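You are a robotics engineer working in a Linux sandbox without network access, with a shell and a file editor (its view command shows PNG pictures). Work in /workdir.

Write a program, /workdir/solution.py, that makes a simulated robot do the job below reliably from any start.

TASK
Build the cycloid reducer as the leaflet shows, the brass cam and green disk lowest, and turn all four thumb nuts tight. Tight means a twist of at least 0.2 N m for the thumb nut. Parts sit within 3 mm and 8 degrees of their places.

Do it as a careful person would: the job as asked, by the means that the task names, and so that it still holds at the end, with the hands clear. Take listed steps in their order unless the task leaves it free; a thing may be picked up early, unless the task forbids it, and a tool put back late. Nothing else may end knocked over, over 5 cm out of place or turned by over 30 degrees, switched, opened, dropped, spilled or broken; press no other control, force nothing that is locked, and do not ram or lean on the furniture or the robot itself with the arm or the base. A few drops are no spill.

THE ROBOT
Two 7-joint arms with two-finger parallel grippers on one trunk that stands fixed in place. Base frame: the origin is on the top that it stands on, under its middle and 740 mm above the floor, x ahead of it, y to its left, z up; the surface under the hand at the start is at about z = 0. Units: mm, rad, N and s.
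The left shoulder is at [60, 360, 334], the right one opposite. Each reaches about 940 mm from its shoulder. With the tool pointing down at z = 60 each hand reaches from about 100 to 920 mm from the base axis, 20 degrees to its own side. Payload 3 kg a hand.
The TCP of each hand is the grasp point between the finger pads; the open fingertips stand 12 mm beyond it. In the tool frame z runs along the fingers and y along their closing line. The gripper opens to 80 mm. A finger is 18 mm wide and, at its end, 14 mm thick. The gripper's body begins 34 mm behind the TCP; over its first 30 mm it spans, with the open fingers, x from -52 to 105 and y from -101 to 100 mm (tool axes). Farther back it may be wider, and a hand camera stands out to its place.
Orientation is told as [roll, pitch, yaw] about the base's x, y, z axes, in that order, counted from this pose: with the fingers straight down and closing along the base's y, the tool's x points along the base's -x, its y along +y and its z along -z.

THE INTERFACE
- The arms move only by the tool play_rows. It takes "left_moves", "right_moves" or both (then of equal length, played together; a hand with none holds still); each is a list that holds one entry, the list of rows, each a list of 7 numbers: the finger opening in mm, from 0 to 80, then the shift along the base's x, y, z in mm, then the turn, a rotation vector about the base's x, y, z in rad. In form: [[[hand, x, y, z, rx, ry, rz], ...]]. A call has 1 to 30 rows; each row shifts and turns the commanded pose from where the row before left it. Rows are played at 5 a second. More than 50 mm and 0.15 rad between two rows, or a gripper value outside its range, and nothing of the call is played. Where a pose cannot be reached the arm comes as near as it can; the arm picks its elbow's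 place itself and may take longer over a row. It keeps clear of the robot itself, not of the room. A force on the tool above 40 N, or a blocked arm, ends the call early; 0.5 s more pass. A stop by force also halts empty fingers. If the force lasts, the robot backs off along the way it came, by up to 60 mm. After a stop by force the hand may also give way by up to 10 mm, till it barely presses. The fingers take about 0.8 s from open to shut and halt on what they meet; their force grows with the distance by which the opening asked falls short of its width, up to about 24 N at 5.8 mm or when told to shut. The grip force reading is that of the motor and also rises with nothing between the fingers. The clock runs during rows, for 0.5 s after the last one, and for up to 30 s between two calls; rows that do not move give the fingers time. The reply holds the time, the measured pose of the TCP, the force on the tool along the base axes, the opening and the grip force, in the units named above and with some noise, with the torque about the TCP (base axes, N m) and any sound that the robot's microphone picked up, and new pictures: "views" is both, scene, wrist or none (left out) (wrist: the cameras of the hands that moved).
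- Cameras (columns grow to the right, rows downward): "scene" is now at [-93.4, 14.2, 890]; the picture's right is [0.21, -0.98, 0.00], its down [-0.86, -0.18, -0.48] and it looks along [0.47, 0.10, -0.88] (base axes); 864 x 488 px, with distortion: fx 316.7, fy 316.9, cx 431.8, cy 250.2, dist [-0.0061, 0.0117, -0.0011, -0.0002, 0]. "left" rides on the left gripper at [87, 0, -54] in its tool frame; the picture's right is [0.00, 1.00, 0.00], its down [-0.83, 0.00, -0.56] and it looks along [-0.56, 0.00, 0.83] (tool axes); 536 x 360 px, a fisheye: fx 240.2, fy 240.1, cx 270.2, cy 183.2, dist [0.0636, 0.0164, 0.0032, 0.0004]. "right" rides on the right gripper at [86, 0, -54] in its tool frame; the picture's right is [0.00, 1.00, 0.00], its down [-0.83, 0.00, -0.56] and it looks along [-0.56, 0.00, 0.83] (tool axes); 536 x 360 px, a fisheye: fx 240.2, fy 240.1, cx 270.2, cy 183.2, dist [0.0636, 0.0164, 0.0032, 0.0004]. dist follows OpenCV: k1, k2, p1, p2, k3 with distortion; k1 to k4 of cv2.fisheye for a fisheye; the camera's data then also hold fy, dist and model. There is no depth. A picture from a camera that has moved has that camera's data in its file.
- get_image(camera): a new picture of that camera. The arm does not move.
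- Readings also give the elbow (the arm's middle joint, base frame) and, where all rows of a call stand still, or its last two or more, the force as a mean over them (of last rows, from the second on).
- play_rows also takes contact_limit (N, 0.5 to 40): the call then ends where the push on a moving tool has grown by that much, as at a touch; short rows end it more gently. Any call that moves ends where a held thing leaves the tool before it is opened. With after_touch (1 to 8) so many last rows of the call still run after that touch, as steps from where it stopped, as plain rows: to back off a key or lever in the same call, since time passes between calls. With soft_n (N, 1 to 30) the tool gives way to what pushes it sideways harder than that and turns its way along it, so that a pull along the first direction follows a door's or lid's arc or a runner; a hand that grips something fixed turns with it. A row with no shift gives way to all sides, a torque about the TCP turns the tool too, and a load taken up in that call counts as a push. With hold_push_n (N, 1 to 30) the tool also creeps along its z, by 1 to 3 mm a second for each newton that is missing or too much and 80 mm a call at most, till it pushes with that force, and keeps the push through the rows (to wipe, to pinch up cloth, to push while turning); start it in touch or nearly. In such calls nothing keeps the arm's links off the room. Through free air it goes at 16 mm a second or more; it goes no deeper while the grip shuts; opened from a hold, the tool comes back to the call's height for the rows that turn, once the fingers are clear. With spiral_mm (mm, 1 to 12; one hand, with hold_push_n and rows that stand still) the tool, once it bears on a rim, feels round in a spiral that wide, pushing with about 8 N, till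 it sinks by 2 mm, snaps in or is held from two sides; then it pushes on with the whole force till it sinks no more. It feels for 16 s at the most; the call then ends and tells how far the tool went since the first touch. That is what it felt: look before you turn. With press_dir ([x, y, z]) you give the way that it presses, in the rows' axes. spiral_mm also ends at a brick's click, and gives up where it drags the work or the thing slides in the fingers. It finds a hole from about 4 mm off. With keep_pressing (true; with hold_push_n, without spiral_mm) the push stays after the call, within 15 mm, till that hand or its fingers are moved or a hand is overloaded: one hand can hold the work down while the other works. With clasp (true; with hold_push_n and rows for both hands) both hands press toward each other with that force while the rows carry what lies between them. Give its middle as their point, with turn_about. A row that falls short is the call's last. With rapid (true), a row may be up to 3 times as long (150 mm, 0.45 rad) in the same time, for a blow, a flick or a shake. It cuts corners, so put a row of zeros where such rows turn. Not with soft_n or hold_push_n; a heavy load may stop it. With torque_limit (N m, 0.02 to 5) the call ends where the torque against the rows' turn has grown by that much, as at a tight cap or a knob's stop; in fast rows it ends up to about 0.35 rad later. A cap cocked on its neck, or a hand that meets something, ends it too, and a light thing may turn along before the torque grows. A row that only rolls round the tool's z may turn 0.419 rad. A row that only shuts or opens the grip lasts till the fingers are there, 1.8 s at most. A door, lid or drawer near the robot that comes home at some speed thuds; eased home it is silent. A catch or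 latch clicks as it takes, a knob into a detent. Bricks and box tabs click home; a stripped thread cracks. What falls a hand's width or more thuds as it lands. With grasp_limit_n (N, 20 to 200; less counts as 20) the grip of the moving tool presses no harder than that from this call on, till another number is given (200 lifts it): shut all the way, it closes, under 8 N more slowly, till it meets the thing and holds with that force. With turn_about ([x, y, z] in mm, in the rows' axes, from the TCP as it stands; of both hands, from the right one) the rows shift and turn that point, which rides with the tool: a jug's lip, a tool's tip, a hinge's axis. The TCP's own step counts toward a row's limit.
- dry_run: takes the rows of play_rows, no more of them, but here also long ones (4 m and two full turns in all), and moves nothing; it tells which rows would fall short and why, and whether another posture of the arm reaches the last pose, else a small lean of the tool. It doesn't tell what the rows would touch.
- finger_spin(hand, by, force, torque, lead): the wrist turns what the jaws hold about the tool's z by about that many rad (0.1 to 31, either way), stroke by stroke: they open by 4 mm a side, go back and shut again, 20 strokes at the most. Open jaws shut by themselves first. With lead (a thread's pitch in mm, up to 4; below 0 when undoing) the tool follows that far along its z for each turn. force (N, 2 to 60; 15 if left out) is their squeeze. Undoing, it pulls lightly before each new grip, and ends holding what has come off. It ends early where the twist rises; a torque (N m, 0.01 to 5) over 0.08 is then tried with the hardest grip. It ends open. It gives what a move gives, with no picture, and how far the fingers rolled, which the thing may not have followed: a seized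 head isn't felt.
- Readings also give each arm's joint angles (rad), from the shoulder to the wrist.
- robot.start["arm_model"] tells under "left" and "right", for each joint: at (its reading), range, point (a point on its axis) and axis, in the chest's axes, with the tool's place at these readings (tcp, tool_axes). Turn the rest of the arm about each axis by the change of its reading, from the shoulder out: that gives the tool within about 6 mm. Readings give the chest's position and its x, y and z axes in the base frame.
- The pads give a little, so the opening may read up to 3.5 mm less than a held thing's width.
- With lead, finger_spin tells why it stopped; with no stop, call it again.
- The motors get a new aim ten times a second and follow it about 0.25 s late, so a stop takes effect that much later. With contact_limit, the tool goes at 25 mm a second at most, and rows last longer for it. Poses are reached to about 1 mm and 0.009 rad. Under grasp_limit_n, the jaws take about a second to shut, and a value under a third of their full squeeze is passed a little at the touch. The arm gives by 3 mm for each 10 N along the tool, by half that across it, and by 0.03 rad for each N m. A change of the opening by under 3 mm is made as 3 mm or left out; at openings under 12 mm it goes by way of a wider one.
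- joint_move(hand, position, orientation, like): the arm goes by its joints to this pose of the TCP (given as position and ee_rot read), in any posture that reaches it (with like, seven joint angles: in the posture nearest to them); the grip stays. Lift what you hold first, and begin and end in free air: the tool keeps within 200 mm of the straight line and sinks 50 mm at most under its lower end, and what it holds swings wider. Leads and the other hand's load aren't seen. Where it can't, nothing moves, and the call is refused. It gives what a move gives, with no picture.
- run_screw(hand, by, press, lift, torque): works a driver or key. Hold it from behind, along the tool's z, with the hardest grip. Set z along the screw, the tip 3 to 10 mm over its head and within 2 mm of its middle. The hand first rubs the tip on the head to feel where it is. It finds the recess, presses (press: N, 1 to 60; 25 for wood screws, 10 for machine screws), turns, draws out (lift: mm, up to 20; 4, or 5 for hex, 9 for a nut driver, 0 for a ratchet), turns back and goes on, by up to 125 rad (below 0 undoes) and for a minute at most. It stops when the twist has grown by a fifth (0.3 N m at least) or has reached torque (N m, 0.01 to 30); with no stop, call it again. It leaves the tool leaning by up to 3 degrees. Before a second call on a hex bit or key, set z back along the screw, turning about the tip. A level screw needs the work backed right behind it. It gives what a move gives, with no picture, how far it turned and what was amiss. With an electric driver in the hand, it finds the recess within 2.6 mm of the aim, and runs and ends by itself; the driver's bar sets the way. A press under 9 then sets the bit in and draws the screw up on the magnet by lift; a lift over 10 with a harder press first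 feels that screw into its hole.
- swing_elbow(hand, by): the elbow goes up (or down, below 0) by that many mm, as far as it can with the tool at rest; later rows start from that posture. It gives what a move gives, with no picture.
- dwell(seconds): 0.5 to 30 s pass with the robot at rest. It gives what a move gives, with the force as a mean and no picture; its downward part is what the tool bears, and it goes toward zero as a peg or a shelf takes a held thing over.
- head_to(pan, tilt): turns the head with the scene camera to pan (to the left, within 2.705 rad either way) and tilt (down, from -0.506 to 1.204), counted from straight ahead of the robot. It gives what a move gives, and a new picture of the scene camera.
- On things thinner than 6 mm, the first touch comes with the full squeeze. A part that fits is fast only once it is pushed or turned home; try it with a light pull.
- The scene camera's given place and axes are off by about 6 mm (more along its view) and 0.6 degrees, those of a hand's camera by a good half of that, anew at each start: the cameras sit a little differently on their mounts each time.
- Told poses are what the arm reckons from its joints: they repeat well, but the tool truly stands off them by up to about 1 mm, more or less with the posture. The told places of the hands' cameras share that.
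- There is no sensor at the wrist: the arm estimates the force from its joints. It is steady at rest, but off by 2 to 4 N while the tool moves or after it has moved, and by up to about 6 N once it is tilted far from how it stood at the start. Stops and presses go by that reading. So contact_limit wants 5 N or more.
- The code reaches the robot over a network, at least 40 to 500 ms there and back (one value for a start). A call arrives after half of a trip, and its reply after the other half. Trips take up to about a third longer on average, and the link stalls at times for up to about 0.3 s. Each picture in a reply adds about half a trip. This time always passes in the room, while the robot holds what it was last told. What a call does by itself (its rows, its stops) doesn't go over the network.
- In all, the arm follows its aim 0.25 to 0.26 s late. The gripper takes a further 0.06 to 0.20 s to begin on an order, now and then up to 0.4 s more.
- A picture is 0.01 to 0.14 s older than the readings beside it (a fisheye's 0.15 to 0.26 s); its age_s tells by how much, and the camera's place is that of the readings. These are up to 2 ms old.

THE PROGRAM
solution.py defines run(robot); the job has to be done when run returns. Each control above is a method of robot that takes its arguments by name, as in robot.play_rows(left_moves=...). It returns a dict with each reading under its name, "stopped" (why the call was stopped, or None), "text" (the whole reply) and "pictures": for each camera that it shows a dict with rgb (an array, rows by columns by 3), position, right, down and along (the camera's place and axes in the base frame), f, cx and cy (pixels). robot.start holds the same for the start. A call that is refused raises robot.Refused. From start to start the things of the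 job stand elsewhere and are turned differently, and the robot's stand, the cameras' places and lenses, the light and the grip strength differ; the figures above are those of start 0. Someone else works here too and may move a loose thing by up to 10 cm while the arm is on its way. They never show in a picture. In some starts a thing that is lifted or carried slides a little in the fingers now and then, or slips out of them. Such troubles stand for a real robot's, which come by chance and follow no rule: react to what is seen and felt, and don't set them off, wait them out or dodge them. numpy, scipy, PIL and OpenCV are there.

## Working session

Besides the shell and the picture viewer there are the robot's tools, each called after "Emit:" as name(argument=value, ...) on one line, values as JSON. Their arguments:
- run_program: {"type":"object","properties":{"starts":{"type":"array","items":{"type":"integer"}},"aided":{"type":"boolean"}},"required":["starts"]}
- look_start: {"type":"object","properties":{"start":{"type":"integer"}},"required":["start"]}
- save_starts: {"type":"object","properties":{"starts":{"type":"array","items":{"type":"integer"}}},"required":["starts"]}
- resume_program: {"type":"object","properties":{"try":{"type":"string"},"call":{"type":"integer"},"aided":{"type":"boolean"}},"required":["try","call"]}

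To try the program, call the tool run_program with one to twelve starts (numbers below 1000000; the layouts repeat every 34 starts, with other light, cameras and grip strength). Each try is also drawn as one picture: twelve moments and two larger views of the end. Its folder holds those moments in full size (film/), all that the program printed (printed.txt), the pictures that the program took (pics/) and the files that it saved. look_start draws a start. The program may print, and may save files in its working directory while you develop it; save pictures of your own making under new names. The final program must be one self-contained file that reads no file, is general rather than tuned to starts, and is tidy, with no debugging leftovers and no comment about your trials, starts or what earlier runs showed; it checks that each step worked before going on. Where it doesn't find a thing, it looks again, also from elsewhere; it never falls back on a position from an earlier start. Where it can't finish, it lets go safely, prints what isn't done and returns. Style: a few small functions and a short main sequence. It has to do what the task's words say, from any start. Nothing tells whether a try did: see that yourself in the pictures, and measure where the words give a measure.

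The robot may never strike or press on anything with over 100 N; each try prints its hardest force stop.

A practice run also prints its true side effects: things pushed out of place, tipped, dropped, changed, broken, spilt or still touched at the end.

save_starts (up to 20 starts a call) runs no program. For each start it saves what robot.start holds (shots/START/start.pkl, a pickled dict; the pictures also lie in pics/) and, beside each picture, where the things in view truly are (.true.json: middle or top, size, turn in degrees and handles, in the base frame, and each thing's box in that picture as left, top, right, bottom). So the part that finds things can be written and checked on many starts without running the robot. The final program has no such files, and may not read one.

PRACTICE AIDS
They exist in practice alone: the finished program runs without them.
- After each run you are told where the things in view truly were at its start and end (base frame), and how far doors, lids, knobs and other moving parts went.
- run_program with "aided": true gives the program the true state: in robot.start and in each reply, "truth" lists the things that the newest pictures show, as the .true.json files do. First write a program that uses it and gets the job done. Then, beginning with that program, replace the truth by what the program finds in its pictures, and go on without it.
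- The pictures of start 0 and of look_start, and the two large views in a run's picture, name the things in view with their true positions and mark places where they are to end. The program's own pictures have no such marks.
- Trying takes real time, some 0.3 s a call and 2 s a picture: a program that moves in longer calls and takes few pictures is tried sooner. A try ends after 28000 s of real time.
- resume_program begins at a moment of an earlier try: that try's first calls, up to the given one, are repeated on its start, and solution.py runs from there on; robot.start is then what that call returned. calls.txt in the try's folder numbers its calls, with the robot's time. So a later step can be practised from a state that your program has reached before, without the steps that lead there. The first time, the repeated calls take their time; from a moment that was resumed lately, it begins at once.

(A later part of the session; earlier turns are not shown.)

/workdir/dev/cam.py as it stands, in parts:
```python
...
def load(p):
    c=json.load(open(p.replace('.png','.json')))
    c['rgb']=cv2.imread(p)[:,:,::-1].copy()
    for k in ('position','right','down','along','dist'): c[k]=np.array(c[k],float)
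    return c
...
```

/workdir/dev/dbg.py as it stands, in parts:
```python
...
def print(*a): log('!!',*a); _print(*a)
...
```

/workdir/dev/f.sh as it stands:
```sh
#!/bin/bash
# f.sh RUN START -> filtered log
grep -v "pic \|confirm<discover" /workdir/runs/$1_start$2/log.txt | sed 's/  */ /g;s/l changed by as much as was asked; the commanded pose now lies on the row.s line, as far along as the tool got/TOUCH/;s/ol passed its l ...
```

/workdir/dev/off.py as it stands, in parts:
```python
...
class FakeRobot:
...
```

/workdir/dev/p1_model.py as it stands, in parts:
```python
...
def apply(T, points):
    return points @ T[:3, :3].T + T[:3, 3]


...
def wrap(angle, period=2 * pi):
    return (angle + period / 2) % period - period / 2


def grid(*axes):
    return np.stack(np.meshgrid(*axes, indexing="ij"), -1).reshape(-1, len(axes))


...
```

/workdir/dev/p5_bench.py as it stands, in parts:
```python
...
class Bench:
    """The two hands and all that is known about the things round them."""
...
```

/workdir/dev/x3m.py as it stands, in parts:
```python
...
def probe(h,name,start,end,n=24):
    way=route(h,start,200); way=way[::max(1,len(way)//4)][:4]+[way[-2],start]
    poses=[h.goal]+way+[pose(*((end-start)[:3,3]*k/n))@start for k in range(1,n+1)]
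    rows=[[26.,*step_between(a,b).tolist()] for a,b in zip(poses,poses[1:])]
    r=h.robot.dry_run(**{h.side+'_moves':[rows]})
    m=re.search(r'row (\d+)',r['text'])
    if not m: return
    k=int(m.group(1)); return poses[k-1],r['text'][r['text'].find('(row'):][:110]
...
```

```bash
cd /workdir; grep -n "slipped" -B25 -A8 runs/040_start34/log.txt | cut -c1-220 | tail -50; cat dev/pk.py
```

```text
267-    best_of check_seat brass cam [0]/7
268-    fit check_seat brass cam 0.89 [-0.7 -0.2  0.1 -0.  -0.4  0.3] at [ 309.3  148.3   78.3]
269-  > install GREEN DISK call 343
270-    joint_move left [-0.03, -0.012, 0.902, 2.637, -0.38, 0.972, -0.401] None
271-    joint_move left [-0.03, -0.012, 0.902, 2.637, -0.38, 0.972, -0.401] None
272-    joint_move left [-0.03, -0.012, 0.902, 2.637, -0.38, 0.972, -0.401] None
273-    joint_move left [-0.03, -0.012, 0.902, 2.637, -0.38, 0.972, -0.401] None
274-    joint_move left [-0.03, -0.012, 0.902, 2.637, -0.38, 0.972, -0.401] None
275-    joint_move left [-0.03, -0.012, 0.902, 2.637, -0.38, 0.972, -0.403] None
276-  > grasp left green disk [ 352.   548.7    0. ] polar [374.9  35.1  17.  -18.4   0.   -0. ] call 351
277-    joint_move left [-0.03, -0.012, 0.902, 2.637, -0.38, 0.972, -0.403] None
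278-    joint_move left [-0.03, -0.012, 0.902, 2.637, -0.38, 0.972, -0.401] None
279-    joint_move left [-0.03, -0.012, 0.902, 2.637, -0.38, 0.972, -0.401] None
280-    pic 357 left
281-    feel_to [-0.3  0.3  0.3  0.  -0.   0. ] l [ 366.4  575.6   52.3] F [-1.5 -1.   0.1] w 46.3 el 7 
282-    pic 359 left
283-    fit confirm<close_in green disk 0.74 [-0.4  0.3 -0.  -0.  -0.  -0. ] at [351.7 548.3  -0. ]
284-    fit confirm<close_in green disk 0.74 [ 0.2 -0.1 -0.  -0.  -0.   0.1] at [351.9 548.4  -0. ]
285-    feel_to [-0.5 -0.1  0.4  0.   0.   0. ] l [ 365.9  575.2   27.4] F [-0.8 -1.   0.6] w 46.3 el 8 
286-    feel_to [-0.4  0.1  0.   0.   0.   0. ] l [ 366.   575.4   17. ] F [-1.4  0.4  0.3] w 46.3 el 7 
287-    grip  l [ 365.9  575.5   16.9] F [-1.1  0.5  0.4] w 35.4 el 7 
288-    pic 365 left
289-    fit inspect green disk 0.48 [-0.5  0.3 -0.6  0.1  0.4 -1.4] at [ -0.  -30.8  17.5]
290-    fit inspect green disk 0.64 [ 0.2 -0.6 -0.5 -0.6 -0.4 -0.2] at [  0.3 -30.9  18. ]
291-    move FAILED <follow l [ 418.4  398.3   87.1] F [-0.3 -0.1 -0.9] w 0.0 el 10 stopped in row 10 (left hand): the held thing left the tool; the commanded pose is now the measured one
292:!! Trying again: the part slipped out of the fingers.
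293-  > install GREEN DISK call 368
294-    joint_move left [-0.393, 0.049, 0.272, 2.845, -0.066, 0.246, -1.658] None
295-    joint_move left [-0.133, 0.047, 0.023, 2.845, -0.016, 0.246, -1.695] None
296-    pic 373 left
297-    pic 376 left
298-    pic 379 left
299-    pic 382 left
300-    pic 385 left
import cv2,glob,sys,numpy as np
# pk.py cols scale x0,y0,x1,y1 RUN_startN:call ...   -> pics/a.png ; call = program call number as in log.txt
c,k=int(sys.argv[1]),float(sys.argv[2]); box=list(map(int,sys.argv[3].split(','))); ims=[]
for a in sys.argv[4:]:
    run,calls=a.split(':'); d=f'/workdir/runs/{run}'
    L=[l.split()[1] for l in open(d+'/log.txt') if l.startswith('    pic ')]
    fs=[f for f in sorted(glob.glob(d+'/pics/*.png')) if '/000_' not in f]
    for n in calls.split(','):
        f=fs[L.index(n)]; print(n,f)
        i=cv2.resize(np.clip(cv2.imread(f)[box[1]:box[3],box[0]:box[2]]*1.3,0,255).astype('uint8'),None,fx=k,fy=k,interpolation=cv2.INTER_CUBIC)
        cv2.putText(i,f'{run}:{n}',(5,15),0,.5,(0,255,255),1); ims.append(i)
while len(ims)%c: ims.append(ims[0]*0)
cv2.imwrite('/workdir/pics/a.png',np.vstack([np.hstack(ims[i:i+c]) for i in range(0,len(ims),c)]))
```

```bash
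cd /workdir; python3 dev/pk.py 2 1.3 0,0,536,360 040_start33:464,467 040_start34:373,376
```

```text
464 /workdir/runs/040_start33/pics/515_right.png
467 /workdir/runs/040_start33/pics/519_right.png
373 /workdir/runs/040_start34/pics/419_left.png
376 /workdir/runs/040_start34/pics/422_left.png
```

View /workdir/pics/a.png

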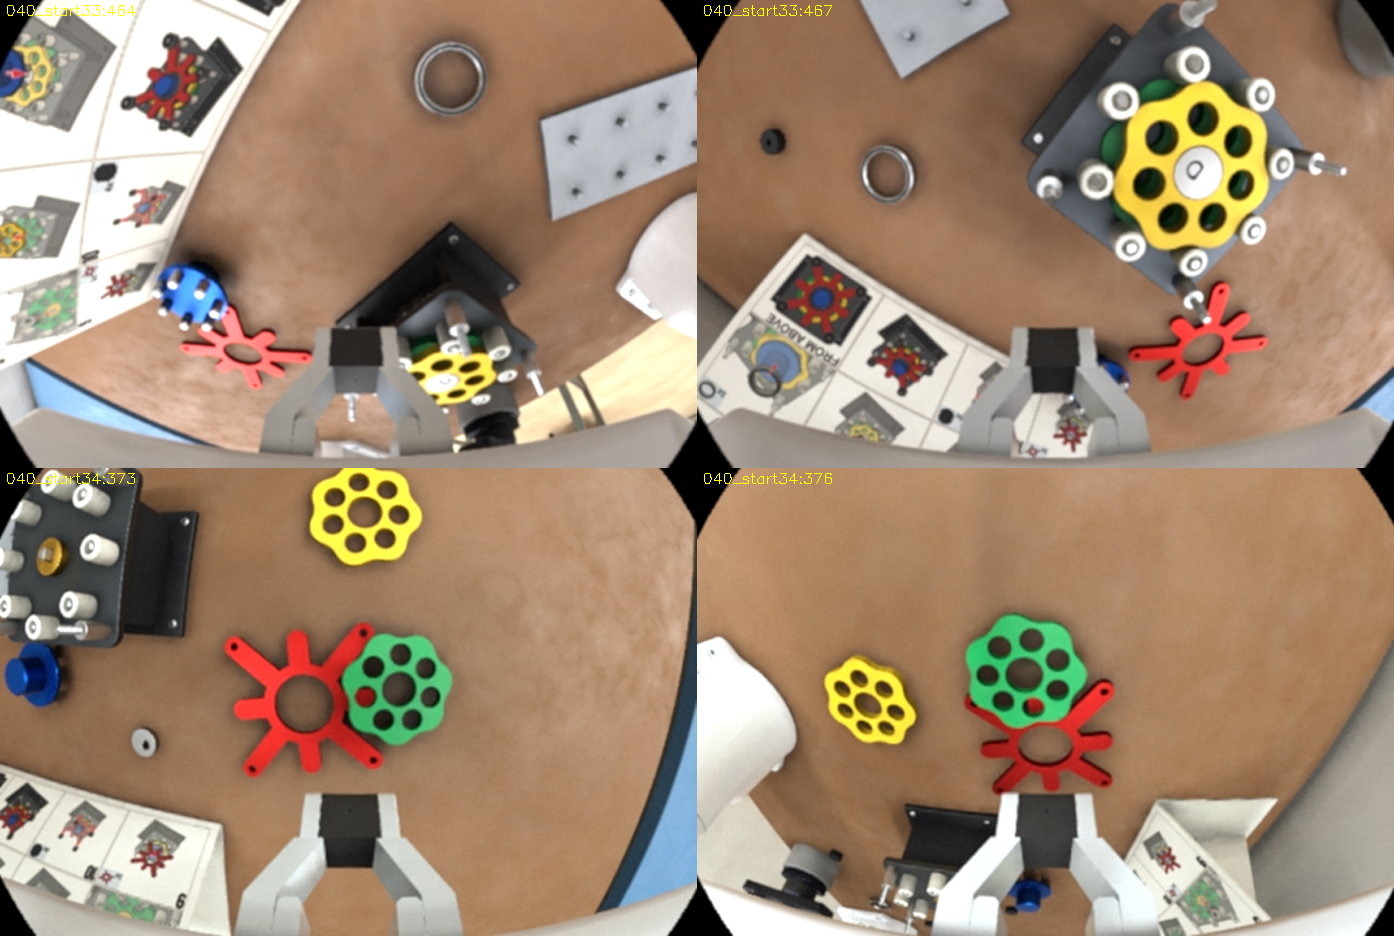

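```bash
cd /workdir; for d in runs/03[7-9]_* runs/040_*; do [ -f $d/log.txt ] || continue; grep -H "held thing left\|slipped out" $d/log.txt | grep FAILED | while read l; do n=$(grep -n -F "${l#*log.txt:}" $d/log.txt | head -1 | cut -d: -f1); echo "$d $(head -$n $d/log.txt | grep '> grasp' | tail -1 | cut -c1-70) || $(echo ${l#*log.txt:} | cut -c1-70)"; done; done; grep -c "" runs/040_start33/calls.txt; sed -n 505,516p runs/040_start33/calls.txt | cut -c1-200
```

```text
runs/039_start2   > grasp right roller [ 397.3 -615.     0. ] polar [422.1 -37.2  21.9 || move FAILED <travel r [ 439.1 -404. 107.1] F [ 0.7 0.2 -4. ] w 0.0 el 
runs/039_start2   > grasp right lying roller [ 489.6 -322.6    0. ] polar [433.1   5.4 || move FAILED <travel r [ 237.6 54. 45. ] F [ 0.5 0.7 -2.1] w 0.0 el 89 
runs/040_start14   > grasp right cover [466.6  91.   -0.1] polar [650.   50.5  13.2 -12 || move FAILED <grasp r [ 474.5 139.6 48.2] F [-0.5 -0.6 0.2] w 0.0 el 12
runs/040_start2   > grasp right roller [ 199.  -549.9   -0. ] polar [237.  -53.8  22.8 || move FAILED <follow r [ 339.8 -447.6 88.9] F [ 1.2 1.7 -2.6] w 0.0 el 
runs/040_start20   > grasp right roller [ 337.4 -456.5    6.1] polar [295.4 -19.1  28.9 || move FAILED <grasp r [ 351.5 -456.5 60.7] F [-0.2 0.2 0. ] w 0.0 el 9 
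runs/040_start33   > grasp right flange [ 376.7 -121.8   -0. ] polar [396.8  36.9  45.4 || move FAILED <follow r [ 374.5 -113.8 177.1] F [-0.4 -1.7 2. ] w 12.2 e
runs/040_start34   > grasp left green disk [ 352.   548.7    0. ] polar [374.9  35.1  1 || move FAILED <follow l [ 418.4 398.3 87.1] F [-0.3 -0.1 -0.9] w 0.0 el 
runs/040_start9   > grasp right roller [147.3  19.4  -0. ] polar [389.3  77.   20.   2 || move FAILED <follow r [ 205.4 39.4 121. ] F [ 0.8 0.2 -0.8] w 0.0 el 1
672
505 956.3 s play_rows
506 959.6 s joint_move
507 961.4 s joint_move
508 961.8 s dry_run
509 965.5 s play_rows
510 966.8 s play_rows
511 969.1 s dry_run
512 975.7 s play_rows
513 976.9 s play_rows
514 979.1 s dry_run
515 982.9 s play_rows
516 984.1 s play_rows
```

```bash
cd /workdir; for s in 35 44 3 9 14 20 7 2 34 33; do echo "== $s"; grep "!!" runs/040_start$s/log.txt | sort | uniq -c | sort -rn | head -6; tail -1 runs/040_start$s/printed.txt; tail -1 runs/040_start$s/calls.txt | cut -c1-100; done
```

```text
== 35
      1 !! The reducer is built and tight.
calls 685 cpu 121
684 1951.2 s play_rows
== 44
      1 !! Trying again: the roller is gone.
      1 !! The reducer is built and tight.
calls 702 cpu 146
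702 1901.0 s play_rows
== 3
      1 !! Trying again: the steel cam is not quite where it was.
      1 !! Trying again: the nut is gone.
      1 !! The reducer is built and tight.
calls 698 cpu 141
698 1957.8 s play_rows
== 9
      1 !! Trying again: the part slipped out of the fingers.
      1 !! The reducer is built and tight.
calls 617 cpu 140
616 1756.9 s joint_move
== 14
      1 !! Trying again: the part slipped out of the fingers.
      1 !! The reducer is built and tight.
calls 656 cpu 131
656 1837.6 s joint_move
== 20
      1 !! Trying again: the part slipped out of the fingers.
      1 !! Not done: the brass cam did not go in. Still to fit: brass cam, green disk, steel cam, yellow disk, flange, bearing, cover, nut, nut, nut, nut. No nut is tight yet.
calls 696 cpu 178
696 1155.3 s joint_move
== 7
     19 !! Trying again: the left hand did not get to its place.
      1 !! Not done: the brass cam did not go in. Still to fit: brass cam, green disk, steel cam, yellow disk, flange, bearing, cover, nut, nut, nut, nut. No nut is tight yet.
calls 509 cpu 139
509 741.5 s play_rows
== 2
      1 !! Trying again: the part slipped out of the fingers.
      1 !! Trying again: the left hand did not get to its place.
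      1 !! Not done: the roller cannot be reached. Still to fit: roller, brass cam, green disk, steel cam, yellow disk, flange, bearing, cover, nut, nut, nut, nut. No nut is tight yet.
calls 321 cpu 110
321 666.8 s dry_run
== 34
      1 !! Trying again: the part slipped out of the fingers.
      1 !! Trying again: the brass cam is gone.
      1 !! Not done: the green disk was not found. Still to fit: green disk, steel cam, yellow disk, flange, bearing, cover, nut, nut, nut, nut. No nut is tight yet.
calls 608 cpu 189
605 1253.7 s play_rows
== 33
      1 !! Trying again: the part slipped out of the fingers.
      1 !! Not done: the flange was not found. Still to fit: flange, bearing, cover, nut, nut, nut, nut. No nut is tight yet.
calls 672 cpu 208
672 1367.0 s joint_move
```

```bash
cd /workdir; grep "reaches NO" runs/040_start2/log.txt | cut -c1-230 | tail -24; cat dev/x_probe.py | head -60; cat dev/t_exh.py; cat dev/t_flip.py
```

```text
    reaches NO choose [ 170.9 -318.8   22.5] fall short: row 16, 17, 18 (row 16: the arm is stretched; short by 10.0 mm and 0.052 rad; no clear posture reaches the l l [ 270.8 -189.9  143.6] F [-1.7 -1.1 -0.2] w 25.2 el 16 
    reaches NO choose [ 170.9 -318.8   22.5] fall short: row 21, 22, 23, 24 (row 21: the arm is stretched; short by 9.0 mm and 0.017 rad; no clear posture reaches th l [ 499.9  360.8  560.3] F [-0.6 -0.6  0.8] w 25.2 el 0 
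    reaches NO choose [ 170.9 -318.8   22.5] fall short: row 21, 22, 23, 24 (row 21: the arm is stretched; short by 13.0 mm and 0.017 rad; no clear posture reaches t l [ 499.9  360.8  560.3] F [-0.6 -0.6  0.8] w 25.2 el 0 
    reaches NO choose [ 170.9 -318.8   22.5] fall short: row 21, 22, 23, 24 (row 21: the arm is stretched; short by 9.0 mm and 0.017 rad; no clear posture reaches th l [ 499.9  360.8  560.3] F [-0.6 -0.6  0.8] w 25.2 el 0 
    reaches NO choose [ 170.9 -318.8   22.5] fall short: row 21, 22, 23, 24 (row 21: the arm is stretched; short by 13.0 mm and 0.017 rad; no clear posture reaches t l [ 499.9  360.8  560.3] F [-0.6 -0.6  0.8] w 25.2 el 0 
    reaches NO choose [ 174.9 -315.7   22.4] fall short: row 22, 23 (row 22: the arm would meet the robot's body; short by 39.0 mm and 0.0 rad; no clear posture reac l [ 499.9  360.8  560.3] F [-0.6 -0.6  0.8] w 25.2 el 0 
    reaches NO choose [ 175.5 -318.4   22.4] fall short: row 22, 23 (row 22: the arm would meet the robot's body; short by 49.0 mm and 0.0 rad; no clear posture reac l [ 499.9  360.8  560.3] F [-0.6 -0.6  0.8] w 25.2 el 0 
    reaches NO choose [ 174.9 -321.    22.4] fall short: row 23, 24 (row 23: the arm would meet the robot's body; short by 63.0 mm and 0.0 rad; no clear posture reac l [ 499.9  360.8  560.3] F [-0.6 -0.6  0.8] w 25.2 el 0 
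    reaches NO choose [ 170.3 -318.    22.8] fall short: row 22, 23 (row 22: the arm would meet the robot's body; short by 27.0 mm and 0.0 rad; no clear posture reac l [ 499.9  360.8  560.3] F [-0.6 -0.6  0.8] w 25.2 el 0 
    reaches NO choose [ 170.3 -318.7   22.8] fall short: row 23, 24 (row 23: the arm would meet the robot's body; short by 38.0 mm and 0.0 rad; no clear posture reac l [ 499.9  360.8  560.3] F [-0.6 -0.6  0.8] w 25.2 el 0 
    reaches NO choose [ 170.  -317.4   22.8] fall short: row 22, 23 (row 22: the arm would meet the robot's body; short by 31.0 mm and 0.0 rad; no clear posture reac l [ 499.9  360.8  560.3] F [-0.6 -0.6  0.8] w 25.2 el 0 
    reaches NO choose [ 165.1 -319.8   22.8] fall short: row 22, 23 (row 22: the arm would meet the robot's body; short by 37.0 mm and 0.0 rad; no clear posture reac l [ 499.9  360.8  560.3] F [-0.6 -0.6  0.8] w 25.2 el 0 
    reaches NO choose [ 164.8 -318.4   22.8] fall short: row 22, 23 (row 22: the arm would meet the robot's body; short by 45.0 mm and 0.0 rad; no clear posture reac l [ 499.9  360.8  560.3] F [-0.6 -0.6  0.8] w 25.2 el 0 
    reaches NO choose [ 172.5 -291.4   21.8] fall short: row 22, 23 (row 22: the arm would meet the robot's body; short by 66.0 mm and 0.0 rad; no clear posture reac l [ 499.9  360.8  560.3] F [-0.6 -0.6  0.8] w 25.2 el 0 
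    reaches NO choose [ 177.7 -292.6   21.8] fall short: row 22, 23 (row 22: the arm would meet the robot's body; short by 51.0 mm and 0.0 rad; no clear posture reac l [ 499.9  360.8  560.3] F [-0.6 -0.6  0.8] w 25.2 el 0 
    reaches NO choose [ 167.2 -291.1   21.8] fall short: row 22, 23 (row 22: the arm would meet the robot's body; short by 67.0 mm and 0.0 rad; no clear posture reac l [ 499.9  360.8  560.3] F [-0.6 -0.6  0.8] w 25.2 el 0 
    reaches NO choose [ 162.3 -291.8   22.4] fall short: row 21, 22 (row 21: the arm would meet the robot's body; short by 45.0 mm and 0.0 rad; no clear posture reac l [ 499.9  360.8  560.3] F [-0.6 -0.6  0.8] w 25.2 el 0 
    reaches NO choose [ 164.6 -291.6   22.8] fall short: row 22, 23 (row 22: the arm would meet the robot's body; short by 22.0 mm and 0.0 rad; no clear posture reac l [ 499.9  360.8  560.3] F [-0.6 -0.6  0.8] w 25.2 el 0 
    reaches NO choose [ 179.1 -343.8   22.7] fall short: row 23, 24 (row 23: the arm would meet the robot's body; short by 14.0 mm and 0.0 rad; no clear posture reac l [ 499.9  360.8  560.3] F [-0.6 -0.6  0.8] w 25.2 el 0 
    reaches NO choose [ 186.8 -338.3   22.4] fall short: row 22, 23 (row 22: the arm would meet the robot's body; short by 35.0 mm and 0.0 rad; no clear posture reac l [ 499.9  360.8  560.3] F [-0.6 -0.6  0.8] w 25.2 el 0 
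    reaches NO choose [ 182.6 -341.5   22.4] fall short: row 23, 24 (row 23: the arm would meet the robot's body; short by 45.0 mm and 0.0 rad; no clear posture reac l [ 499.9  360.8  560.3] F [-0.6 -0.6  0.8] w 25.2 el 0 
    reaches NO choose [ 177.8 -343.8   22.4] fall short: row 23, 24 (row 23: the arm would meet the robot's body; short by 52.0 mm and 0.0 rad; no clear posture reac l [ 499.9  360.8  560.3] F [-0.6 -0.6  0.8] w 25.2 el 0 
    reaches NO choose [ 192.  -332.4   21.8] fall short: row 22, 23 (row 22: the arm would meet the robot's body; short by 46.0 mm and 0.0 rad; no clear posture reac l [ 499.9  360.8  560.3] F [-0.6 -0.6  0.8] w 25.2 el 0 
    reaches NO choose [ 170.  -345.4   22.8] fall short: row 23, 24 (row 23: the arm would meet the robot's body; short by 37.0 mm and 0.0 rad; no clear posture reac l [ 499.9  360.8  560.3] F [-0.6 -0.6  0.8] w 25.2 el 0 


def main(robot):
    import pickle
    bench=Bench(robot); seed=int(abs(robot.start['right_position'][0]*10+robot.start['left_position'][1]*7))%100000; rng=np.random.default_rng(seed)
    for h in bench.hands: h.home=pose(500,h.shoulder[1],560)@DOWN
    for h in bench.hands: bench.park(h)
    room=bench.room(); out=[]
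    while len(out)<900:
        foot=rng.integers(2); side=1 if foot==0 else -1
        hand=bench.hands[rng.integers(2)]; own=hand is bench.hands[foot]
        r,b=rng.uniform(85,215),rng.uniform(-1.0,1.7) if not own else rng.uniform(-1.7,1.7)
        xy=bench.hands[foot].shoulder+r*np.array([cos(b),-side*sin(b)])
        pitch=rng.uniform(-.45,.95); roll=rng.choice([0,0,rng.uniform(-.4,.4)]); w=float(rng.choice([30,80]))
        T=pose(*xy,rng.uniform(14,24),rng.uniform(-pi,pi))@pose(pitch=pitch)@pose(roll=roll)@DOWN
        c=room.clearance(hand,T,hand_boxes(w)); st=arm_line(hand,T)[1]
        if c<-8 or st<225 or st>712 or abs(polar(hand,T)[3])>2.75: continue
        if c>=20 and st>260 and rng.random()<.5: continue
        hand.aim=w; hover=T@pose(z=-100)
        route=room.route(hand,hover)
        if not route: continue
        ok=hand.reaches(route+[T@pose(z=-50),T])
        out.append((hand.side,foot,T,w,c,st,ok,robot.last_dry))
        if len(out)%50==0: pickle.dump(out,open('probe.pkl','wb'))
from off import *
rng=np.random.default_rng(0)
for a in sys.argv[1:]:
    n,x,y=map(int,a.split(',')); B=load_bench(n); th=min(B.loose,key=lambda t:norm(t.pose[:2,3]-(x,y)))
    B.loose=[th]; room=B.room(th); near=room.points[norm(room.points[:,:2]-(x,y),axis=1)<330]; room.points=near
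    R=th.shape.radius if th.kind!='lying roller' else 12
    offs={'centre':(0,2*R+8),'inner':(37-R,80),'outer':(57+R,80)}
    if th.kind=='bearing': offs.update(wall=(23,16),bore=(47,80),bore_far=(57,80))
    for name,(off,w) in offs.items():
        res=[]
        for k in range(7000):
            hand=B.hands[k%2]; pitch=rng.uniform(-.5,1); roll=0 if k%4<2 else rng.uniform(-.4,.4); s=rng.choice([-1,1]); yaw=rng.uniform(-pi,pi); fx=rng.uniform(-4,4); z=rng.uniform(2.5,max(th.shape.height-6,5))
            turned=pose(pitch=pitch)@pose(roll=roll)@DOWN
            pad=apply(turned,grid([-9,9],[s*(w/2),s*(w/2+14)],[12])); low=pad[pad[:,2].argmin()]
            other=apply(turned,grid([-9,9],[-s*(w/2),-s*(w/2+14)],[12]))
            if other[:,2].min()-low[2]+z<1.5: continue
            T=pose(*th.pose[:2,3],0,yaw)@pose(-low[0]*.5+fx,-(s*off+ (low[1]-s*(w/2+7))*(roll!=0)),z-low[2])@turned
            c=room.strain(hand,T,hand_boxes(w),10)
            if c<np.inf: res.append((round(c,1),hand.side[0],round(pitch,2),round(roll,2),round(yaw,2),int(s),round(z),T[:3,3].round()))
        res.sort(key=lambda r:r[0]); flat=[r for r in res if r[3]==0]
        print(n,th.kind,name,len(res),len(flat),'|',*(flat[:2]),'|',*[r for r in res if r[3]][:1],flush=True)
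from off import *
rng=np.random.default_rng(0)
def ik(h,tool,seed):
    lo,hi=np.array(h.model['range']).T
    mid,half=(lo+hi)/2,(hi-lo)/2
    f=lambda q:np.r_[step_between(h.tool_at(q),tool)/(300,300,300,1,1,1)*30,0.3*q[2],2*np.maximum(0,abs(q-mid)-half+0.3)/0.3]
    r=least_squares(f,np.clip(seed,lo+.01,hi-.01),bounds=(lo,hi),max_nfev=60); return r.x,norm(r.fun[:6])*10,(half-abs(r.x-mid)).min()
for a in sys.argv[1:]:
    n,x,y=map(int,a.split(',')); B=load_bench(n); th=min(B.loose,key=lambda t:norm(t.pose[:2,3]-(x,y)))
    B.loose=[t for t in B.loose if t.part!='roller' or t is th]; room=B.room(th); h=min(B.hands,key=lambda h:norm(h.shoulder-(x,y)))
    room.walls=(9e9,-9e9); room.tall=cKDTree([(0,0,9e3)])
    for gi,g in enumerate(GRIPS[th.kind]):
        C=[]
        for site,p in product(g.sites,g.pitches):
            held=pose(y=g.drag)@hold(th.kind,site,p,g.depth)
            for T in th.shape.equivalents(th.pose):
                tool=T@inv(held); bx=hand_boxes(g.opening,g.width)
                c=room.clearance(h,tool,bx)
                if c>1: c=min([c]+[room.clearance(h,raised(tool,10)@pose(z=-b),bx) for b in (0,25,55,90)])
                if c>1: C.append((c,p,tool))
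        C.sort(key=lambda c:-c[0]); print(n,th.kind,'grip',gi,len(C),flush=True)
        for c,p,tool in C[:30:6]:
            P=polar(h,tool); best=[]
            for s in (1,-1):
                for q7 in (-2.5,0.5):
                    best.append(ik(h,tool,np.array([P[1],0.7,0,2.5,2.5*s,0.5,q7])))
            q,e,m=max(best,key=lambda b:b[2]-b[1]); print(f'   c {c:.1f} p {p:.2f}',P,'q',q,f'e {e:.1f} m {m:.2f}',flush=True)
```

```bash
cd /workdir/dev; ls ../runs | grep 038; cat > t_probe4.py <<'E'
from off import *
D=[d for f in glob.glob('/workdir/runs/038_*/probe.pkl') for d in pickle.load(open(f,'rb'))]
B=Bench(FakeRobot(0)); print(len(D))
rows=[]
for side,foot,T,w,c,st,ok,text in D:
    h=B.hands[side=='right']; F=B.hands[foot].shoulder; own=h is B.hands[foot]
    d=T[:2,3]-F; r=norm(d); b=np.arctan2(d[1],d[0])*(1 if foot else -1)
    pitch,roll=np.arcsin(T[2,:2]); top=T[:3,3]-207*T[:3,2]
    camdir=wrap(np.arctan2(T[1,0],T[0,0])-np.arctan2(d[1],d[0]))*(1 if foot else -1)
    why='ok' if ok else text[text.find('(row'):].split(':')[1][:36]
    rows.append((r,own,b,pitch,roll,camdir,norm(top[:2]-F),st,w,why))
rows.sort()
for r in rows:
    if r[-1]=='ok' and r[0]<140: print('r %.0f own %d b %.2f pitch %.2f roll %.2f cam %.2f top %.0f st %.0f w %.0f %s'%r)
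print(Counter((r[1],r[-1]) for r in rows if r[0]<130))
E
python3 t_probe4.py
```

```text
038_start0
038_start10
038_start18
038_start4
3600
r 111 own 1 b -1.45 pitch 0.94 roll 0.00 cam 3.12 top 278 st 258 w 80 ok
r 120 own 1 b -1.66 pitch 0.87 roll 0.00 cam -3.01 top 277 st 246 w 30 ok
r 122 own 1 b -0.76 pitch 0.90 roll 0.00 cam -3.03 top 284 st 256 w 30 ok
r 123 own 1 b -1.46 pitch 0.78 roll 0.00 cam 3.09 top 269 st 232 w 30 ok
r 124 own 1 b -1.21 pitch 0.90 roll 0.00 cam 3.06 top 285 st 256 w 30 ok
r 126 own 1 b -1.38 pitch 0.88 roll 0.00 cam -2.75 top 281 st 251 w 80 ok
r 126 own 1 b 1.67 pitch 0.90 roll 0.00 cam 2.81 top 285 st 259 w 30 ok
r 127 own 1 b -0.16 pitch 0.88 roll 0.00 cam -3.11 top 287 st 259 w 30 ok
r 128 own 1 b -0.04 pitch 0.94 roll 0.00 cam -2.52 top 282 st 261 w 30 ok
r 129 own 1 b 1.35 pitch 0.90 roll 0.00 cam 2.52 top 277 st 253 w 80 ok
r 129 own 1 b -0.16 pitch 0.88 roll 0.00 cam -2.49 top 274 st 248 w 30 ok
r 130 own 1 b -0.04 pitch 0.95 roll 0.00 cam -2.95 top 296 st 272 w 30 ok
r 131 own 1 b -0.96 pitch 0.87 roll 0.00 cam 2.59 top 278 st 248 w 80 ok
r 131 own 1 b 0.34 pitch 0.94 roll 0.00 cam 2.63 top 289 st 266 w 80 ok
r 131 own 1 b -0.56 pitch 0.78 roll 0.00 cam 3.09 top 277 st 238 w 80 ok
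r 132 own 1 b -0.01 pitch 0.85 roll 0.00 cam 2.45 top 270 st 240 w 80 ok
r 132 own 1 b -1.53 pitch 0.73 roll -0.04 cam -2.95 top 270 st 226 w 80 ok
r 132 own 1 b -1.28 pitch 0.91 roll 0.00 cam -3.07 top 296 st 270 w 80 ok
r 133 own 1 b -1.05 pitch 0.84 roll 0.00 cam -2.85 top 285 st 252 w 80 ok
r 133 own 1 b -0.51 pitch 0.92 roll 0.00 cam -3.12 top 298 st 270 w 30 ok
r 133 own 0 b 0.38 pitch 0.95 roll 0.00 cam 2.85 top 298 st 658 w 30 ok
r 134 own 1 b -1.26 pitch 0.75 roll 0.00 cam 2.96 top 274 st 236 w 30 ok
r 134 own 1 b 1.46 pitch 0.81 roll 0.00 cam 2.57 top 273 st 240 w 80 ok
r 135 own 1 b -1.20 pitch 0.94 roll -0.18 cam 2.67 top 305 st 286 w 80 ok
r 135 own 1 b 0.38 pitch 0.84 roll 0.00 cam -3.07 top 289 st 256 w 80 ok
r 135 own 1 b 0.08 pitch 0.89 roll 0.00 cam -3.09 top 296 st 270 w 80 ok
r 136 own 1 b 0.68 pitch 0.90 roll 0.00 cam 3.07 top 298 st 270 w 80 ok
r 136 own 0 b 1.02 pitch 0.94 roll 0.00 cam 2.50 top 289 st 536 w 30 ok
r 137 own 1 b 0.79 pitch 0.83 roll 0.00 cam -2.72 top 283 st 250 w 80 ok
r 137 own 0 b 0.93 pitch 0.84 roll -0.12 cam -2.54 top 289 st 468 w 30 ok
r 137 own 0 b 0.67 pitch -0.33 roll -0.35 cam -0.52 top 231 st 517 w 30 ok
r 138 own 0 b 1.07 pitch -0.17 roll 0.32 cam -0.58 top 205 st 471 w 80 ok
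r 138 own 1 b -0.48 pitch 0.82 roll 0.00 cam 2.34 top 266 st 236 w 30 ok
r 138 own 1 b 0.42 pitch 0.88 roll 0.03 cam 2.36 top 273 st 248 w 30 ok
r 138 own 0 b 0.08 pitch -0.41 roll 0.00 cam 0.25 top 219 st 640 w 30 ok
r 138 own 1 b -1.57 pitch 0.63 roll 0.29 cam 2.91 top 270 st 227 w 30 ok
r 138 own 1 b -0.39 pitch 0.95 roll 0.00 cam 2.95 top 305 st 283 w 30 ok
r 138 own 1 b -0.13 pitch 0.80 roll 0.00 cam 2.59 top 276 st 241 w 30 ok
r 138 own 0 b -0.17 pitch -0.42 roll 0.10 cam 0.39 top 214 st 661 w 30 ok
r 139 own 0 b 1.02 pitch 0.67 roll 0.29 cam -2.55 top 280 st 466 w 80 ok
r 139 own 1 b -1.44 pitch 0.72 roll 0.00 cam 3.07 top 275 st 233 w 30 ok
r 139 own 1 b -1.53 pitch 0.93 roll 0.05 cam -2.01 top 267 st 250 w 30 ok
r 139 own 1 b -1.61 pitch 0.87 roll 0.00 cam 2.51 top 283 st 254 w 30 ok
r 139 own 0 b 0.43 pitch 0.81 roll 0.00 cam -3.03 top 289 st 577 w 80 ok
r 139 own 1 b -0.46 pitch 0.91 roll -0.04 cam -2.96 top 301 st 276 w 30 ok
r 140 own 1 b 0.19 pitch 0.79 roll 0.00 cam 2.80 top 283 st 247 w 30 ok
r 140 own 1 b -1.38 pitch 0.82 roll 0.00 cam -3.04 top 290 st 254 w 80 ok
r 140 own 1 b -0.65 pitch 0.87 roll 0.00 cam 2.61 top 288 st 259 w 80 ok
Counter({(False, ' the arm would meet the other arm; s'): 206, (False, " the arm would meet the robot's body"): 199, (True, " the arm would meet the robot's body"): 87, (True, 'ok'): 12, (False, ' joint 6, 7 at its end (1 is at the '): 4, (False, ' the arm is stretched; short by 53.0'): 3, (False, ' the arm is stretched; short by 25.0'): 2, (False, ' the arm is stretched; short by 51.0'): 1, (False, ' the arm is stretched; short by 30.0'): 1, (False, ' the arm is stretched; short by 23.0'): 1, (False, ' the arm is stretched; short by 19.0'): 1, (False, ' joint 2, 4 at its end (1 is at the '): 1, (False, ' the arm is stretched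; short by 37.0'): 1, (False, ' the arm is stretched; short by 22.0'): 1, (False, ' the arm is stretched; short by 57.0'): 1, (False, ' the arm is stretched; short by 17.0'): 1, (False, ' the arm is stretched; short by 12.0'): 1, (False, ' the arm is stretched; short by 24.0'): 1, (False, ' the arm is stretched; short by 13.0'): 1, (False, ' the arm is stretched; short by 34.0'): 1})
```

```bash
cd /workdir/dev; cat >> t_probe4.py <<'E'
print()
for (side,foot,T,w,c,st,ok,text) in sorted(D,key=lambda d:norm(d[2][:2,3]-B.hands[d[1]].shoulder)):
    h=B.hands[side=='right']; F=B.hands[foot].shoulder
    if h is not B.hands[foot] or ok: continue
    d=T[:2,3]-F; r=norm(d); pitch,roll=np.arcsin(T[2,:2]); b=np.arctan2(d[1],d[0])*(1 if foot else -1)
    camdir=wrap(np.arctan2(T[1,0],T[0,0])-np.arctan2(d[1],d[0]))*(1 if foot else -1)
    cam=apply(T,grid([72,112],[-16,0,16],[-84,-47])); body=apply(T,grid([-21,21],np.linspace(-103,103,21),[-34]))
    if r<135 and pitch>.75 and abs(camdir)>2.3: print('r %.0f b %.2f pitch %.2f roll %.2f cam %.2f st %.0f z %.0f camr %.0f bodyr %.0f'%(r,b,pitch,roll,camdir,st,T[2,3],norm(cam[:,:2]-F,axis=1).min(),norm(body[:,:2]-F,axis=1).min()),text[text.find('(row'):][8:75])
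oks=[(norm(apply(T,grid([72,112],[-16,0,16],[-84,-47]))[:,:2]-B.hands[foot].shoulder,axis=1).min(),st) for (side,foot,T,w,c,st,ok,text) in D if ok and (side=='right')==bool(foot)]
print(np.sort([o[0] for o in oks])[:12],np.sort([o[1] for o in oks])[:12])
E
python3 t_probe4.py | sed -n '/^$/,$p' | head -70
```

```text
r 85 b 1.06 pitch 0.94 roll 0.03 cam -2.57 st 229 z 19 camr 55 bodyr 88  the arm would meet the robot's body; short by 6.0 mm and 0.0 rad; 
r 87 b 0.82 pitch 0.93 roll 0.00 cam -2.92 st 230 z 23 camr 56 bodyr 100  the arm would meet the robot's body; short by 42.0 mm and 0.0 rad;
r 89 b 0.86 pitch 0.90 roll -0.05 cam 2.80 st 228 z 20 camr 55 bodyr 99  the arm would meet the robot's body; short by 45.0 mm and 0.0 rad;
r 89 b -1.47 pitch 0.93 roll 0.00 cam -2.94 st 236 z 17 camr 58 bodyr 102  the arm would meet the robot's body; short by 26.0 mm and 0.0 rad;
r 90 b 1.04 pitch 0.93 roll -0.20 cam -2.52 st 244 z 21 camr 70 bodyr 100  the arm would meet the robot's body; short by 41.0 mm and 0.0 rad;
r 90 b -1.14 pitch 0.93 roll 0.11 cam -2.74 st 228 z 22 camr 51 bodyr 92  the arm would meet the robot's body; short by 44.0 mm and 0.0 rad;
r 90 b 1.33 pitch 0.92 roll 0.00 cam 2.55 st 227 z 21 camr 57 bodyr 89  the arm would meet the robot's body; short by 8.0 mm and 0.0 rad; 
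r 91 b -0.00 pitch 0.95 roll 0.00 cam -2.36 st 228 z 20 camr 61 bodyr 80  the arm would meet the robot's body; short by 19.0 mm and 0.0 rad;
r 92 b 0.26 pitch 0.92 roll -0.14 cam 2.94 st 238 z 23 camr 63 bodyr 107  the arm would meet the robot's body; short by 36.0 mm and 0.0 rad;
r 95 b 1.15 pitch 0.90 roll 0.06 cam 2.97 st 235 z 21 camr 62 bodyr 108  the arm would meet the robot's body; short by 37.0 mm and 0.0 rad;
r 96 b -0.83 pitch 0.90 roll 0.00 cam 2.88 st 232 z 24 camr 61 bodyr 107  the arm would meet the robot's body; short by 28.0 mm and 0.0 rad;
r 97 b -0.39 pitch 0.87 roll 0.00 cam -3.10 st 229 z 21 camr 61 bodyr 110  the arm would meet the robot's body; short by 34.0 mm and 0.0 rad;
r 98 b 0.22 pitch 0.89 roll 0.13 cam -2.83 st 236 z 24 camr 66 bodyr 111  the arm would meet the robot's body; short by 33.0 mm and 0.0 rad;
r 99 b 0.30 pitch 0.88 roll 0.07 cam 2.46 st 227 z 19 camr 67 bodyr 95  the arm would meet the robot's body; short by 44.0 mm and 0.0 rad;
r 99 b -0.19 pitch 0.94 roll 0.00 cam -2.69 st 242 z 20 camr 67 bodyr 104  the arm would meet the robot's body; short by 36.0 mm and 0.0 rad;
r 99 b -1.48 pitch 0.94 roll 0.03 cam 3.10 st 246 z 20 camr 71 bodyr 114  the arm would meet the robot's body; short by 11.0 mm and 0.0 rad;
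r 100 b 0.53 pitch 0.91 roll 0.00 cam -2.54 st 229 z 23 camr 64 bodyr 96  the arm would meet the robot's body; short by 48.0 mm and 0.0 rad;
r 102 b -1.05 pitch 0.86 roll 0.01 cam -2.75 st 226 z 19 camr 61 bodyr 106  the arm would meet the robot's body; short by 28.0 mm and 0.0 rad;
r 103 b -0.56 pitch 0.86 roll 0.00 cam -2.95 st 231 z 20 camr 64 bodyr 113  the arm would meet the robot's body; short by 30.0 mm and 0.0 rad;
r 103 b 1.56 pitch 0.91 roll 0.00 cam 2.75 st 239 z 22 camr 68 bodyr 109  the arm would meet the robot's body; short by 31.0 mm and 0.0 rad;
r 103 b -1.49 pitch 0.93 roll 0.00 cam -2.54 st 240 z 18 camr 70 bodyr 100  the arm would meet the robot's body; short by 31.0 mm and 0.0 rad;
r 103 b -0.30 pitch 0.93 roll 0.00 cam -2.45 st 239 z 17 camr 71 bodyr 95  the arm would meet the robot's body; short by 49.0 mm and 0.0 rad;
r 104 b -1.68 pitch 0.92 roll -0.20 cam 2.86 st 258 z 14 camr 78 bodyr 120  the arm would meet the robot's body; short by 16.0 mm and 0.0 rad;
r 104 b 0.06 pitch 0.90 roll 0.00 cam 2.54 st 235 z 17 camr 69 bodyr 99  the arm would meet the robot's body; short by 36.0 mm and 0.0 rad;
r 105 b 0.20 pitch 0.88 roll 0.00 cam 2.92 st 238 z 18 camr 68 bodyr 116  the arm would meet the robot's body; short by 29.0 mm and 0.0 rad;
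r 105 b 1.02 pitch 0.92 roll 0.00 cam -2.41 st 237 z 16 camr 73 bodyr 93  the arm would meet the robot's body; short by 48.0 mm and 0.0 rad;
r 106 b 0.47 pitch 0.91 roll 0.00 cam 2.32 st 228 z 21 camr 73 bodyr 86  the arm would meet the robot's body; short by 4.0 mm and 0.0 rad; 
r 107 b -0.31 pitch 0.92 roll 0.00 cam -2.84 st 245 z 20 camr 73 bodyr 116  the arm would meet the robot's body; short by 20.0 mm and 0.0 rad;
r 107 b 0.04 pitch 0.90 roll 0.00 cam -2.95 st 242 z 21 camr 72 bodyr 118  the arm would meet the robot's body; short by 25.0 mm and 0.0 rad;
r 107 b -0.73 pitch 0.84 roll 0.23 cam 2.49 st 240 z 21 camr 81 bodyr 112  the arm would meet the robot's body; short by 13.0 mm and 0.0 rad;
r 108 b 1.26 pitch 0.86 roll 0.00 cam 2.69 st 231 z 17 camr 67 bodyr 109  the arm would meet the robot's body; short by 35.0 mm and 0.0 rad;
r 108 b 0.10 pitch 0.83 roll 0.11 cam -2.93 st 233 z 20 camr 68 bodyr 119  the arm would meet the robot's body; short by 29.0 mm and 0.0 rad;
r 108 b 0.25 pitch 0.93 roll 0.03 cam -2.50 st 239 z 22 camr 74 bodyr 99  the arm would meet the robot's body; short by 45.0 mm and 0.0 rad;
r 109 b -0.41 pitch 0.85 roll 0.00 cam 2.55 st 225 z 21 camr 68 bodyr 102  the arm would meet the robot's body; short by 28.0 mm and 0.0 rad;
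r 109 b 1.42 pitch 0.95 roll 0.00 cam -2.94 st 255 z 21 camr 80 bodyr 122  the arm would meet the robot's body; short by 66.0 mm and 0.0 rad;
r 109 b -1.40 pitch 0.86 roll 0.01 cam 2.70 st 229 z 23 camr 67 bodyr 109  the arm would meet the robot's body; short by 16.0 mm and 0.0 rad;
r 109 b 1.47 pitch 0.84 roll -0.05 cam -3.12 st 231 z 24 camr 69 bodyr 120  the arm would meet the robot's body; short by 30.0 mm and 0.0 rad;
r 109 b -0.76 pitch 0.87 roll 0.00 cam -2.60 st 235 z 15 camr 70 bodyr 106  the arm would meet the robot's body; short by 23.0 mm and 0.0 rad;
r 110 b -0.65 pitch 0.83 roll 0.00 cam -2.85 st 227 z 24 camr 66 bodyr 116  the arm would meet the robot's body; short by 27.0 mm and 0.0 rad;
r 110 b 0.15 pitch 0.86 roll 0.21 cam -2.82 st 249 z 16 camr 77 bodyr 123  the arm would meet the robot's body; short by 17.0 mm and 0.0 rad;
r 111 b 1.28 pitch 0.83 roll 0.17 cam 3.05 st 237 z 22 camr 73 bodyr 123  the arm would meet the robot's body; short by 25.0 mm and 0.0 rad;
r 112 b -0.57 pitch 0.94 roll 0.00 cam -2.96 st 259 z 15 camr 82 bodyr 125  the arm would meet the robot's body; short by 6.0 mm and 0.0 rad; 
r 114 b 1.04 pitch 0.80 roll 0.00 cam 2.74 st 226 z 16 camr 67 bodyr 114  the arm would meet the robot's body; short by 38.0 mm and 0.0 rad;
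r 115 b 0.59 pitch 0.93 roll 0.00 cam -2.93 st 255 z 23 camr 83 bodyr 127  the arm would meet the robot's body; short by 13.0 mm and 0.0 rad;
r 115 b 0.81 pitch 0.89 roll 0.00 cam -2.58 st 244 z 14 camr 78 bodyr 110  the arm would meet the robot's body; short by 23.0 mm and 0.0 rad;
r 115 b -0.67 pitch 0.78 roll -0.14 cam 2.78 st 229 z 20 camr 72 bodyr 122  the arm would meet the robot's body; short by 19.0 mm and 0.0 rad;
r 116 b 0.56 pitch 0.78 roll 0.26 cam 2.51 st 241 z 16 camr 86 bodyr 119  the arm would meet the robot's body; short by 14.0 mm and 0.0 rad;
r 116 b 0.60 pitch 0.78 roll 0.23 cam -2.52 st 236 z 23 camr 84 bodyr 118  the arm would meet the robot's body; short by 18.0 mm and 0.0 rad;
r 116 b -0.32 pitch 0.93 roll 0.07 cam 2.93 st 259 z 16 camr 83 bodyr 126  the arm would meet the robot's body; short by 5.0 mm and 0.0 rad; 
r 116 b -0.55 pitch 0.89 roll 0.00 cam -2.54 st 242 z 18 camr 80 bodyr 109  the arm would meet the robot's body; short by 11.0 mm and 0.0 rad;
r 117 b 1.11 pitch 0.88 roll 0.00 cam 2.87 st 245 z 22 camr 79 bodyr 125  the arm would meet the robot's body; short by 19.0 mm and 0.0 rad;
r 117 b 0.45 pitch 0.86 roll 0.00 cam -2.47 st 235 z 16 camr 79 bodyr 104  the arm would meet the robot's body; short by 36.0 mm and 0.0 rad;
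r 118 b -1.26 pitch 0.79 roll 0.00 cam 3.12 st 230 z 17 camr 72 bodyr 127  the arm would meet the robot's body; short by 9.0 mm and 0.0 rad; 
r 118 b 0.87 pitch 0.80 roll 0.01 cam 2.84 st 230 z 17 camr 71 bodyr 122  the arm would meet the robot's body; short by 31.0 mm and 0.0 rad;
r 119 b 0.91 pitch 0.81 roll 0.00 cam -2.59 st 226 z 22 camr 74 bodyr 111  the arm would meet the robot's body; short by 29.0 mm and 0.0 rad;
r 119 b -1.10 pitch 0.76 roll -0.18 cam 2.55 st 231 z 15 camr 82 bodyr 118  the arm would meet the robot's body; short by 4.0 mm and 0.0 rad; 
r 120 b 0.17 pitch 0.90 roll 0.00 cam -2.85 st 252 z 22 camr 84 bodyr 128  the arm would meet the robot's body; short by 9.0 mm and 0.0 rad; 
r 122 b -1.56 pitch 0.84 roll 0.00 cam 2.53 st 235 z 18 camr 81 bodyr 111  the arm would meet the robot's body; short by 16.0 mm and 0.0 rad;
r 122 b -0.02 pitch 0.83 roll 0.00 cam -2.33 st 225 z 17 camr 84 bodyr 95  the arm would meet the robot's body; short by 41.0 mm and 0.0 rad;
r 122 b 0.84 pitch 0.75 roll 0.18 cam -2.80 st 231 z 20 camr 77 bodyr 129  the arm would meet the robot's body; short by 23.0 mm and 0.0 rad;
r 123 b 0.58 pitch 0.88 roll 0.15 cam 2.82 st 247 z 20 camr 78 bodyr 121  the arm would meet the robot's body; short by 19.0 mm and 0.0 rad;
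r 123 b 1.52 pitch 0.87 roll 0.24 cam 2.38 st 264 z 16 camr 103 bodyr 123  the arm would meet the robot's body; short by 13.0 mm and 0.0 rad;
r 124 b 1.44 pitch 0.87 roll 0.00 cam 2.61 st 242 z 24 camr 85 bodyr 119  the arm would meet the robot's body; short by 16.0 mm and 0.0 rad;
r 126 b 0.31 pitch 0.85 roll 0.00 cam -2.40 st 236 z 16 camr 88 bodyr 104  the arm would meet the robot's body; short by 31.0 mm and 0.0 rad;
r 127 b -1.42 pitch 0.83 roll 0.00 cam 2.41 st 233 z 17 camr 87 bodyr 105  the arm would meet the robot's body; short by 12.0 mm and 0.0 rad;
r 127 b 0.79 pitch 0.85 roll -0.20 cam -3.04 st 252 z 20 camr 84 bodyr 133  the arm would meet the robot's body; short by 12.0 mm and 0.0 rad;
r 128 b 0.43 pitch 0.89 roll 0.00 cam -2.34 st 239 z 24 camr 93 bodyr 102  the arm would meet the robot's body; short by 33.0 mm and 0.0 rad;
r 129 b 1.70 pitch 0.79 roll 0.00 cam -2.80 st 234 z 23 camr 81 bodyr 131  the arm would meet the robot's body; short by 33.0 mm and 0.105 ra
r 130 b 1.46 pitch 0.93 roll 0.16 cam 3.00 st 276 z 21 camr 103 bodyr 145  the arm would meet the robot's body; short by 101.0 mm and 0.0 rad
```

```bash
cd /workdir; dev/f.sh 040 2 | sed -n 10,24p; grep -n "passed its limit" runs/040_start*/log.txt | cut -c1-260; sed -n 78,88p runs/040_start2/calls.txt
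```

```text
 joint_move right [0.661, -0.215, 0.052, 2.766, 0.019, 0.789, 1.018] None
 joint_move right [0.677, -0.202, 0.0, 2.759, -0.005, 0.785, -1.4] None
 joint_move left [0.84, 0.309, 0.272, 2.131, -0.122, 0.716, -2.506] None
 joint_move left [1.134, 0.297, -0.028, 2.135, 0.016, 0.709, -2.602] None
 joint_move left [1.147, 0.274, -0.037, 2.171, 0.016, 0.695, -0.202] None
 best_of measure_base ? [0]/4
 < survey cpu 27
 > install ROLLER call 78
 > grasp left roller [ 204.5 -112.7 0. ] polar [ 492.6 -73.1 22.8 -106.9 13.5 -25.3] call 86
 move FAILED <follow l [ 236.5 -103.3 135.5] F [-1.3 0.8 3.8] w 31.0 el 15 HIT 40 N 
!! Trying again: the left hand did not get to its place.
 > install ROLLER call 88
 joint_move left [0.0, -0.337, 0.0, 1.841, -0.002, 1.635, -0.002] None
 > grasp right roller [ 204.5 -112.7 0. ] polar [286.9 60.1 22.8 29.9 -27.7 7.5] call 93
 fit confirm<notice roller 0.30 [-0.1 -0.2 0. 0. -0. -0. ] at [ 206.8 -112. 0. ]
runs/040_start14/log.txt:272:    press_in  r [311.6 -53.4  94.4] F [-0.6 -0.8  1.1] w 29.3 el 16 ol passed its limit at 40 N (the readings are from after the stop); the commanded pose is now the measured one
runs/040_start2/log.txt:62:    move FAILED <follow l [ 236.5 -103.3  135.5] F [-1.3  0.8  3.8] w 31.0 el 15 ol passed its limit at 40 N (the readings are from after the stop); the commanded pose is now the measured one
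runs/040_start20/log.txt:356:    feel_to [ 0.4 -0.1  4.1  0.2  0.1 -0.5] l [ 240.6   10.7   15.1] F [-0.1 -0.2 -0.5] w 29.2 el 12 ol passed its limit at 40 N (the readings are from after the stop); the commanded pose is now the measured one
78 139.6 s play_rows
79 164.3 s dry_run
80 167.0 s play_rows
81 168.2 s play_rows
82 169.3 s dry_run
83 173.1 s play_rows
84 174.3 s play_rows
85 179.1 s dry_run
86 179.5 s dry_run
87 179.9 s dry_run
88 182.9 s play_rows
```

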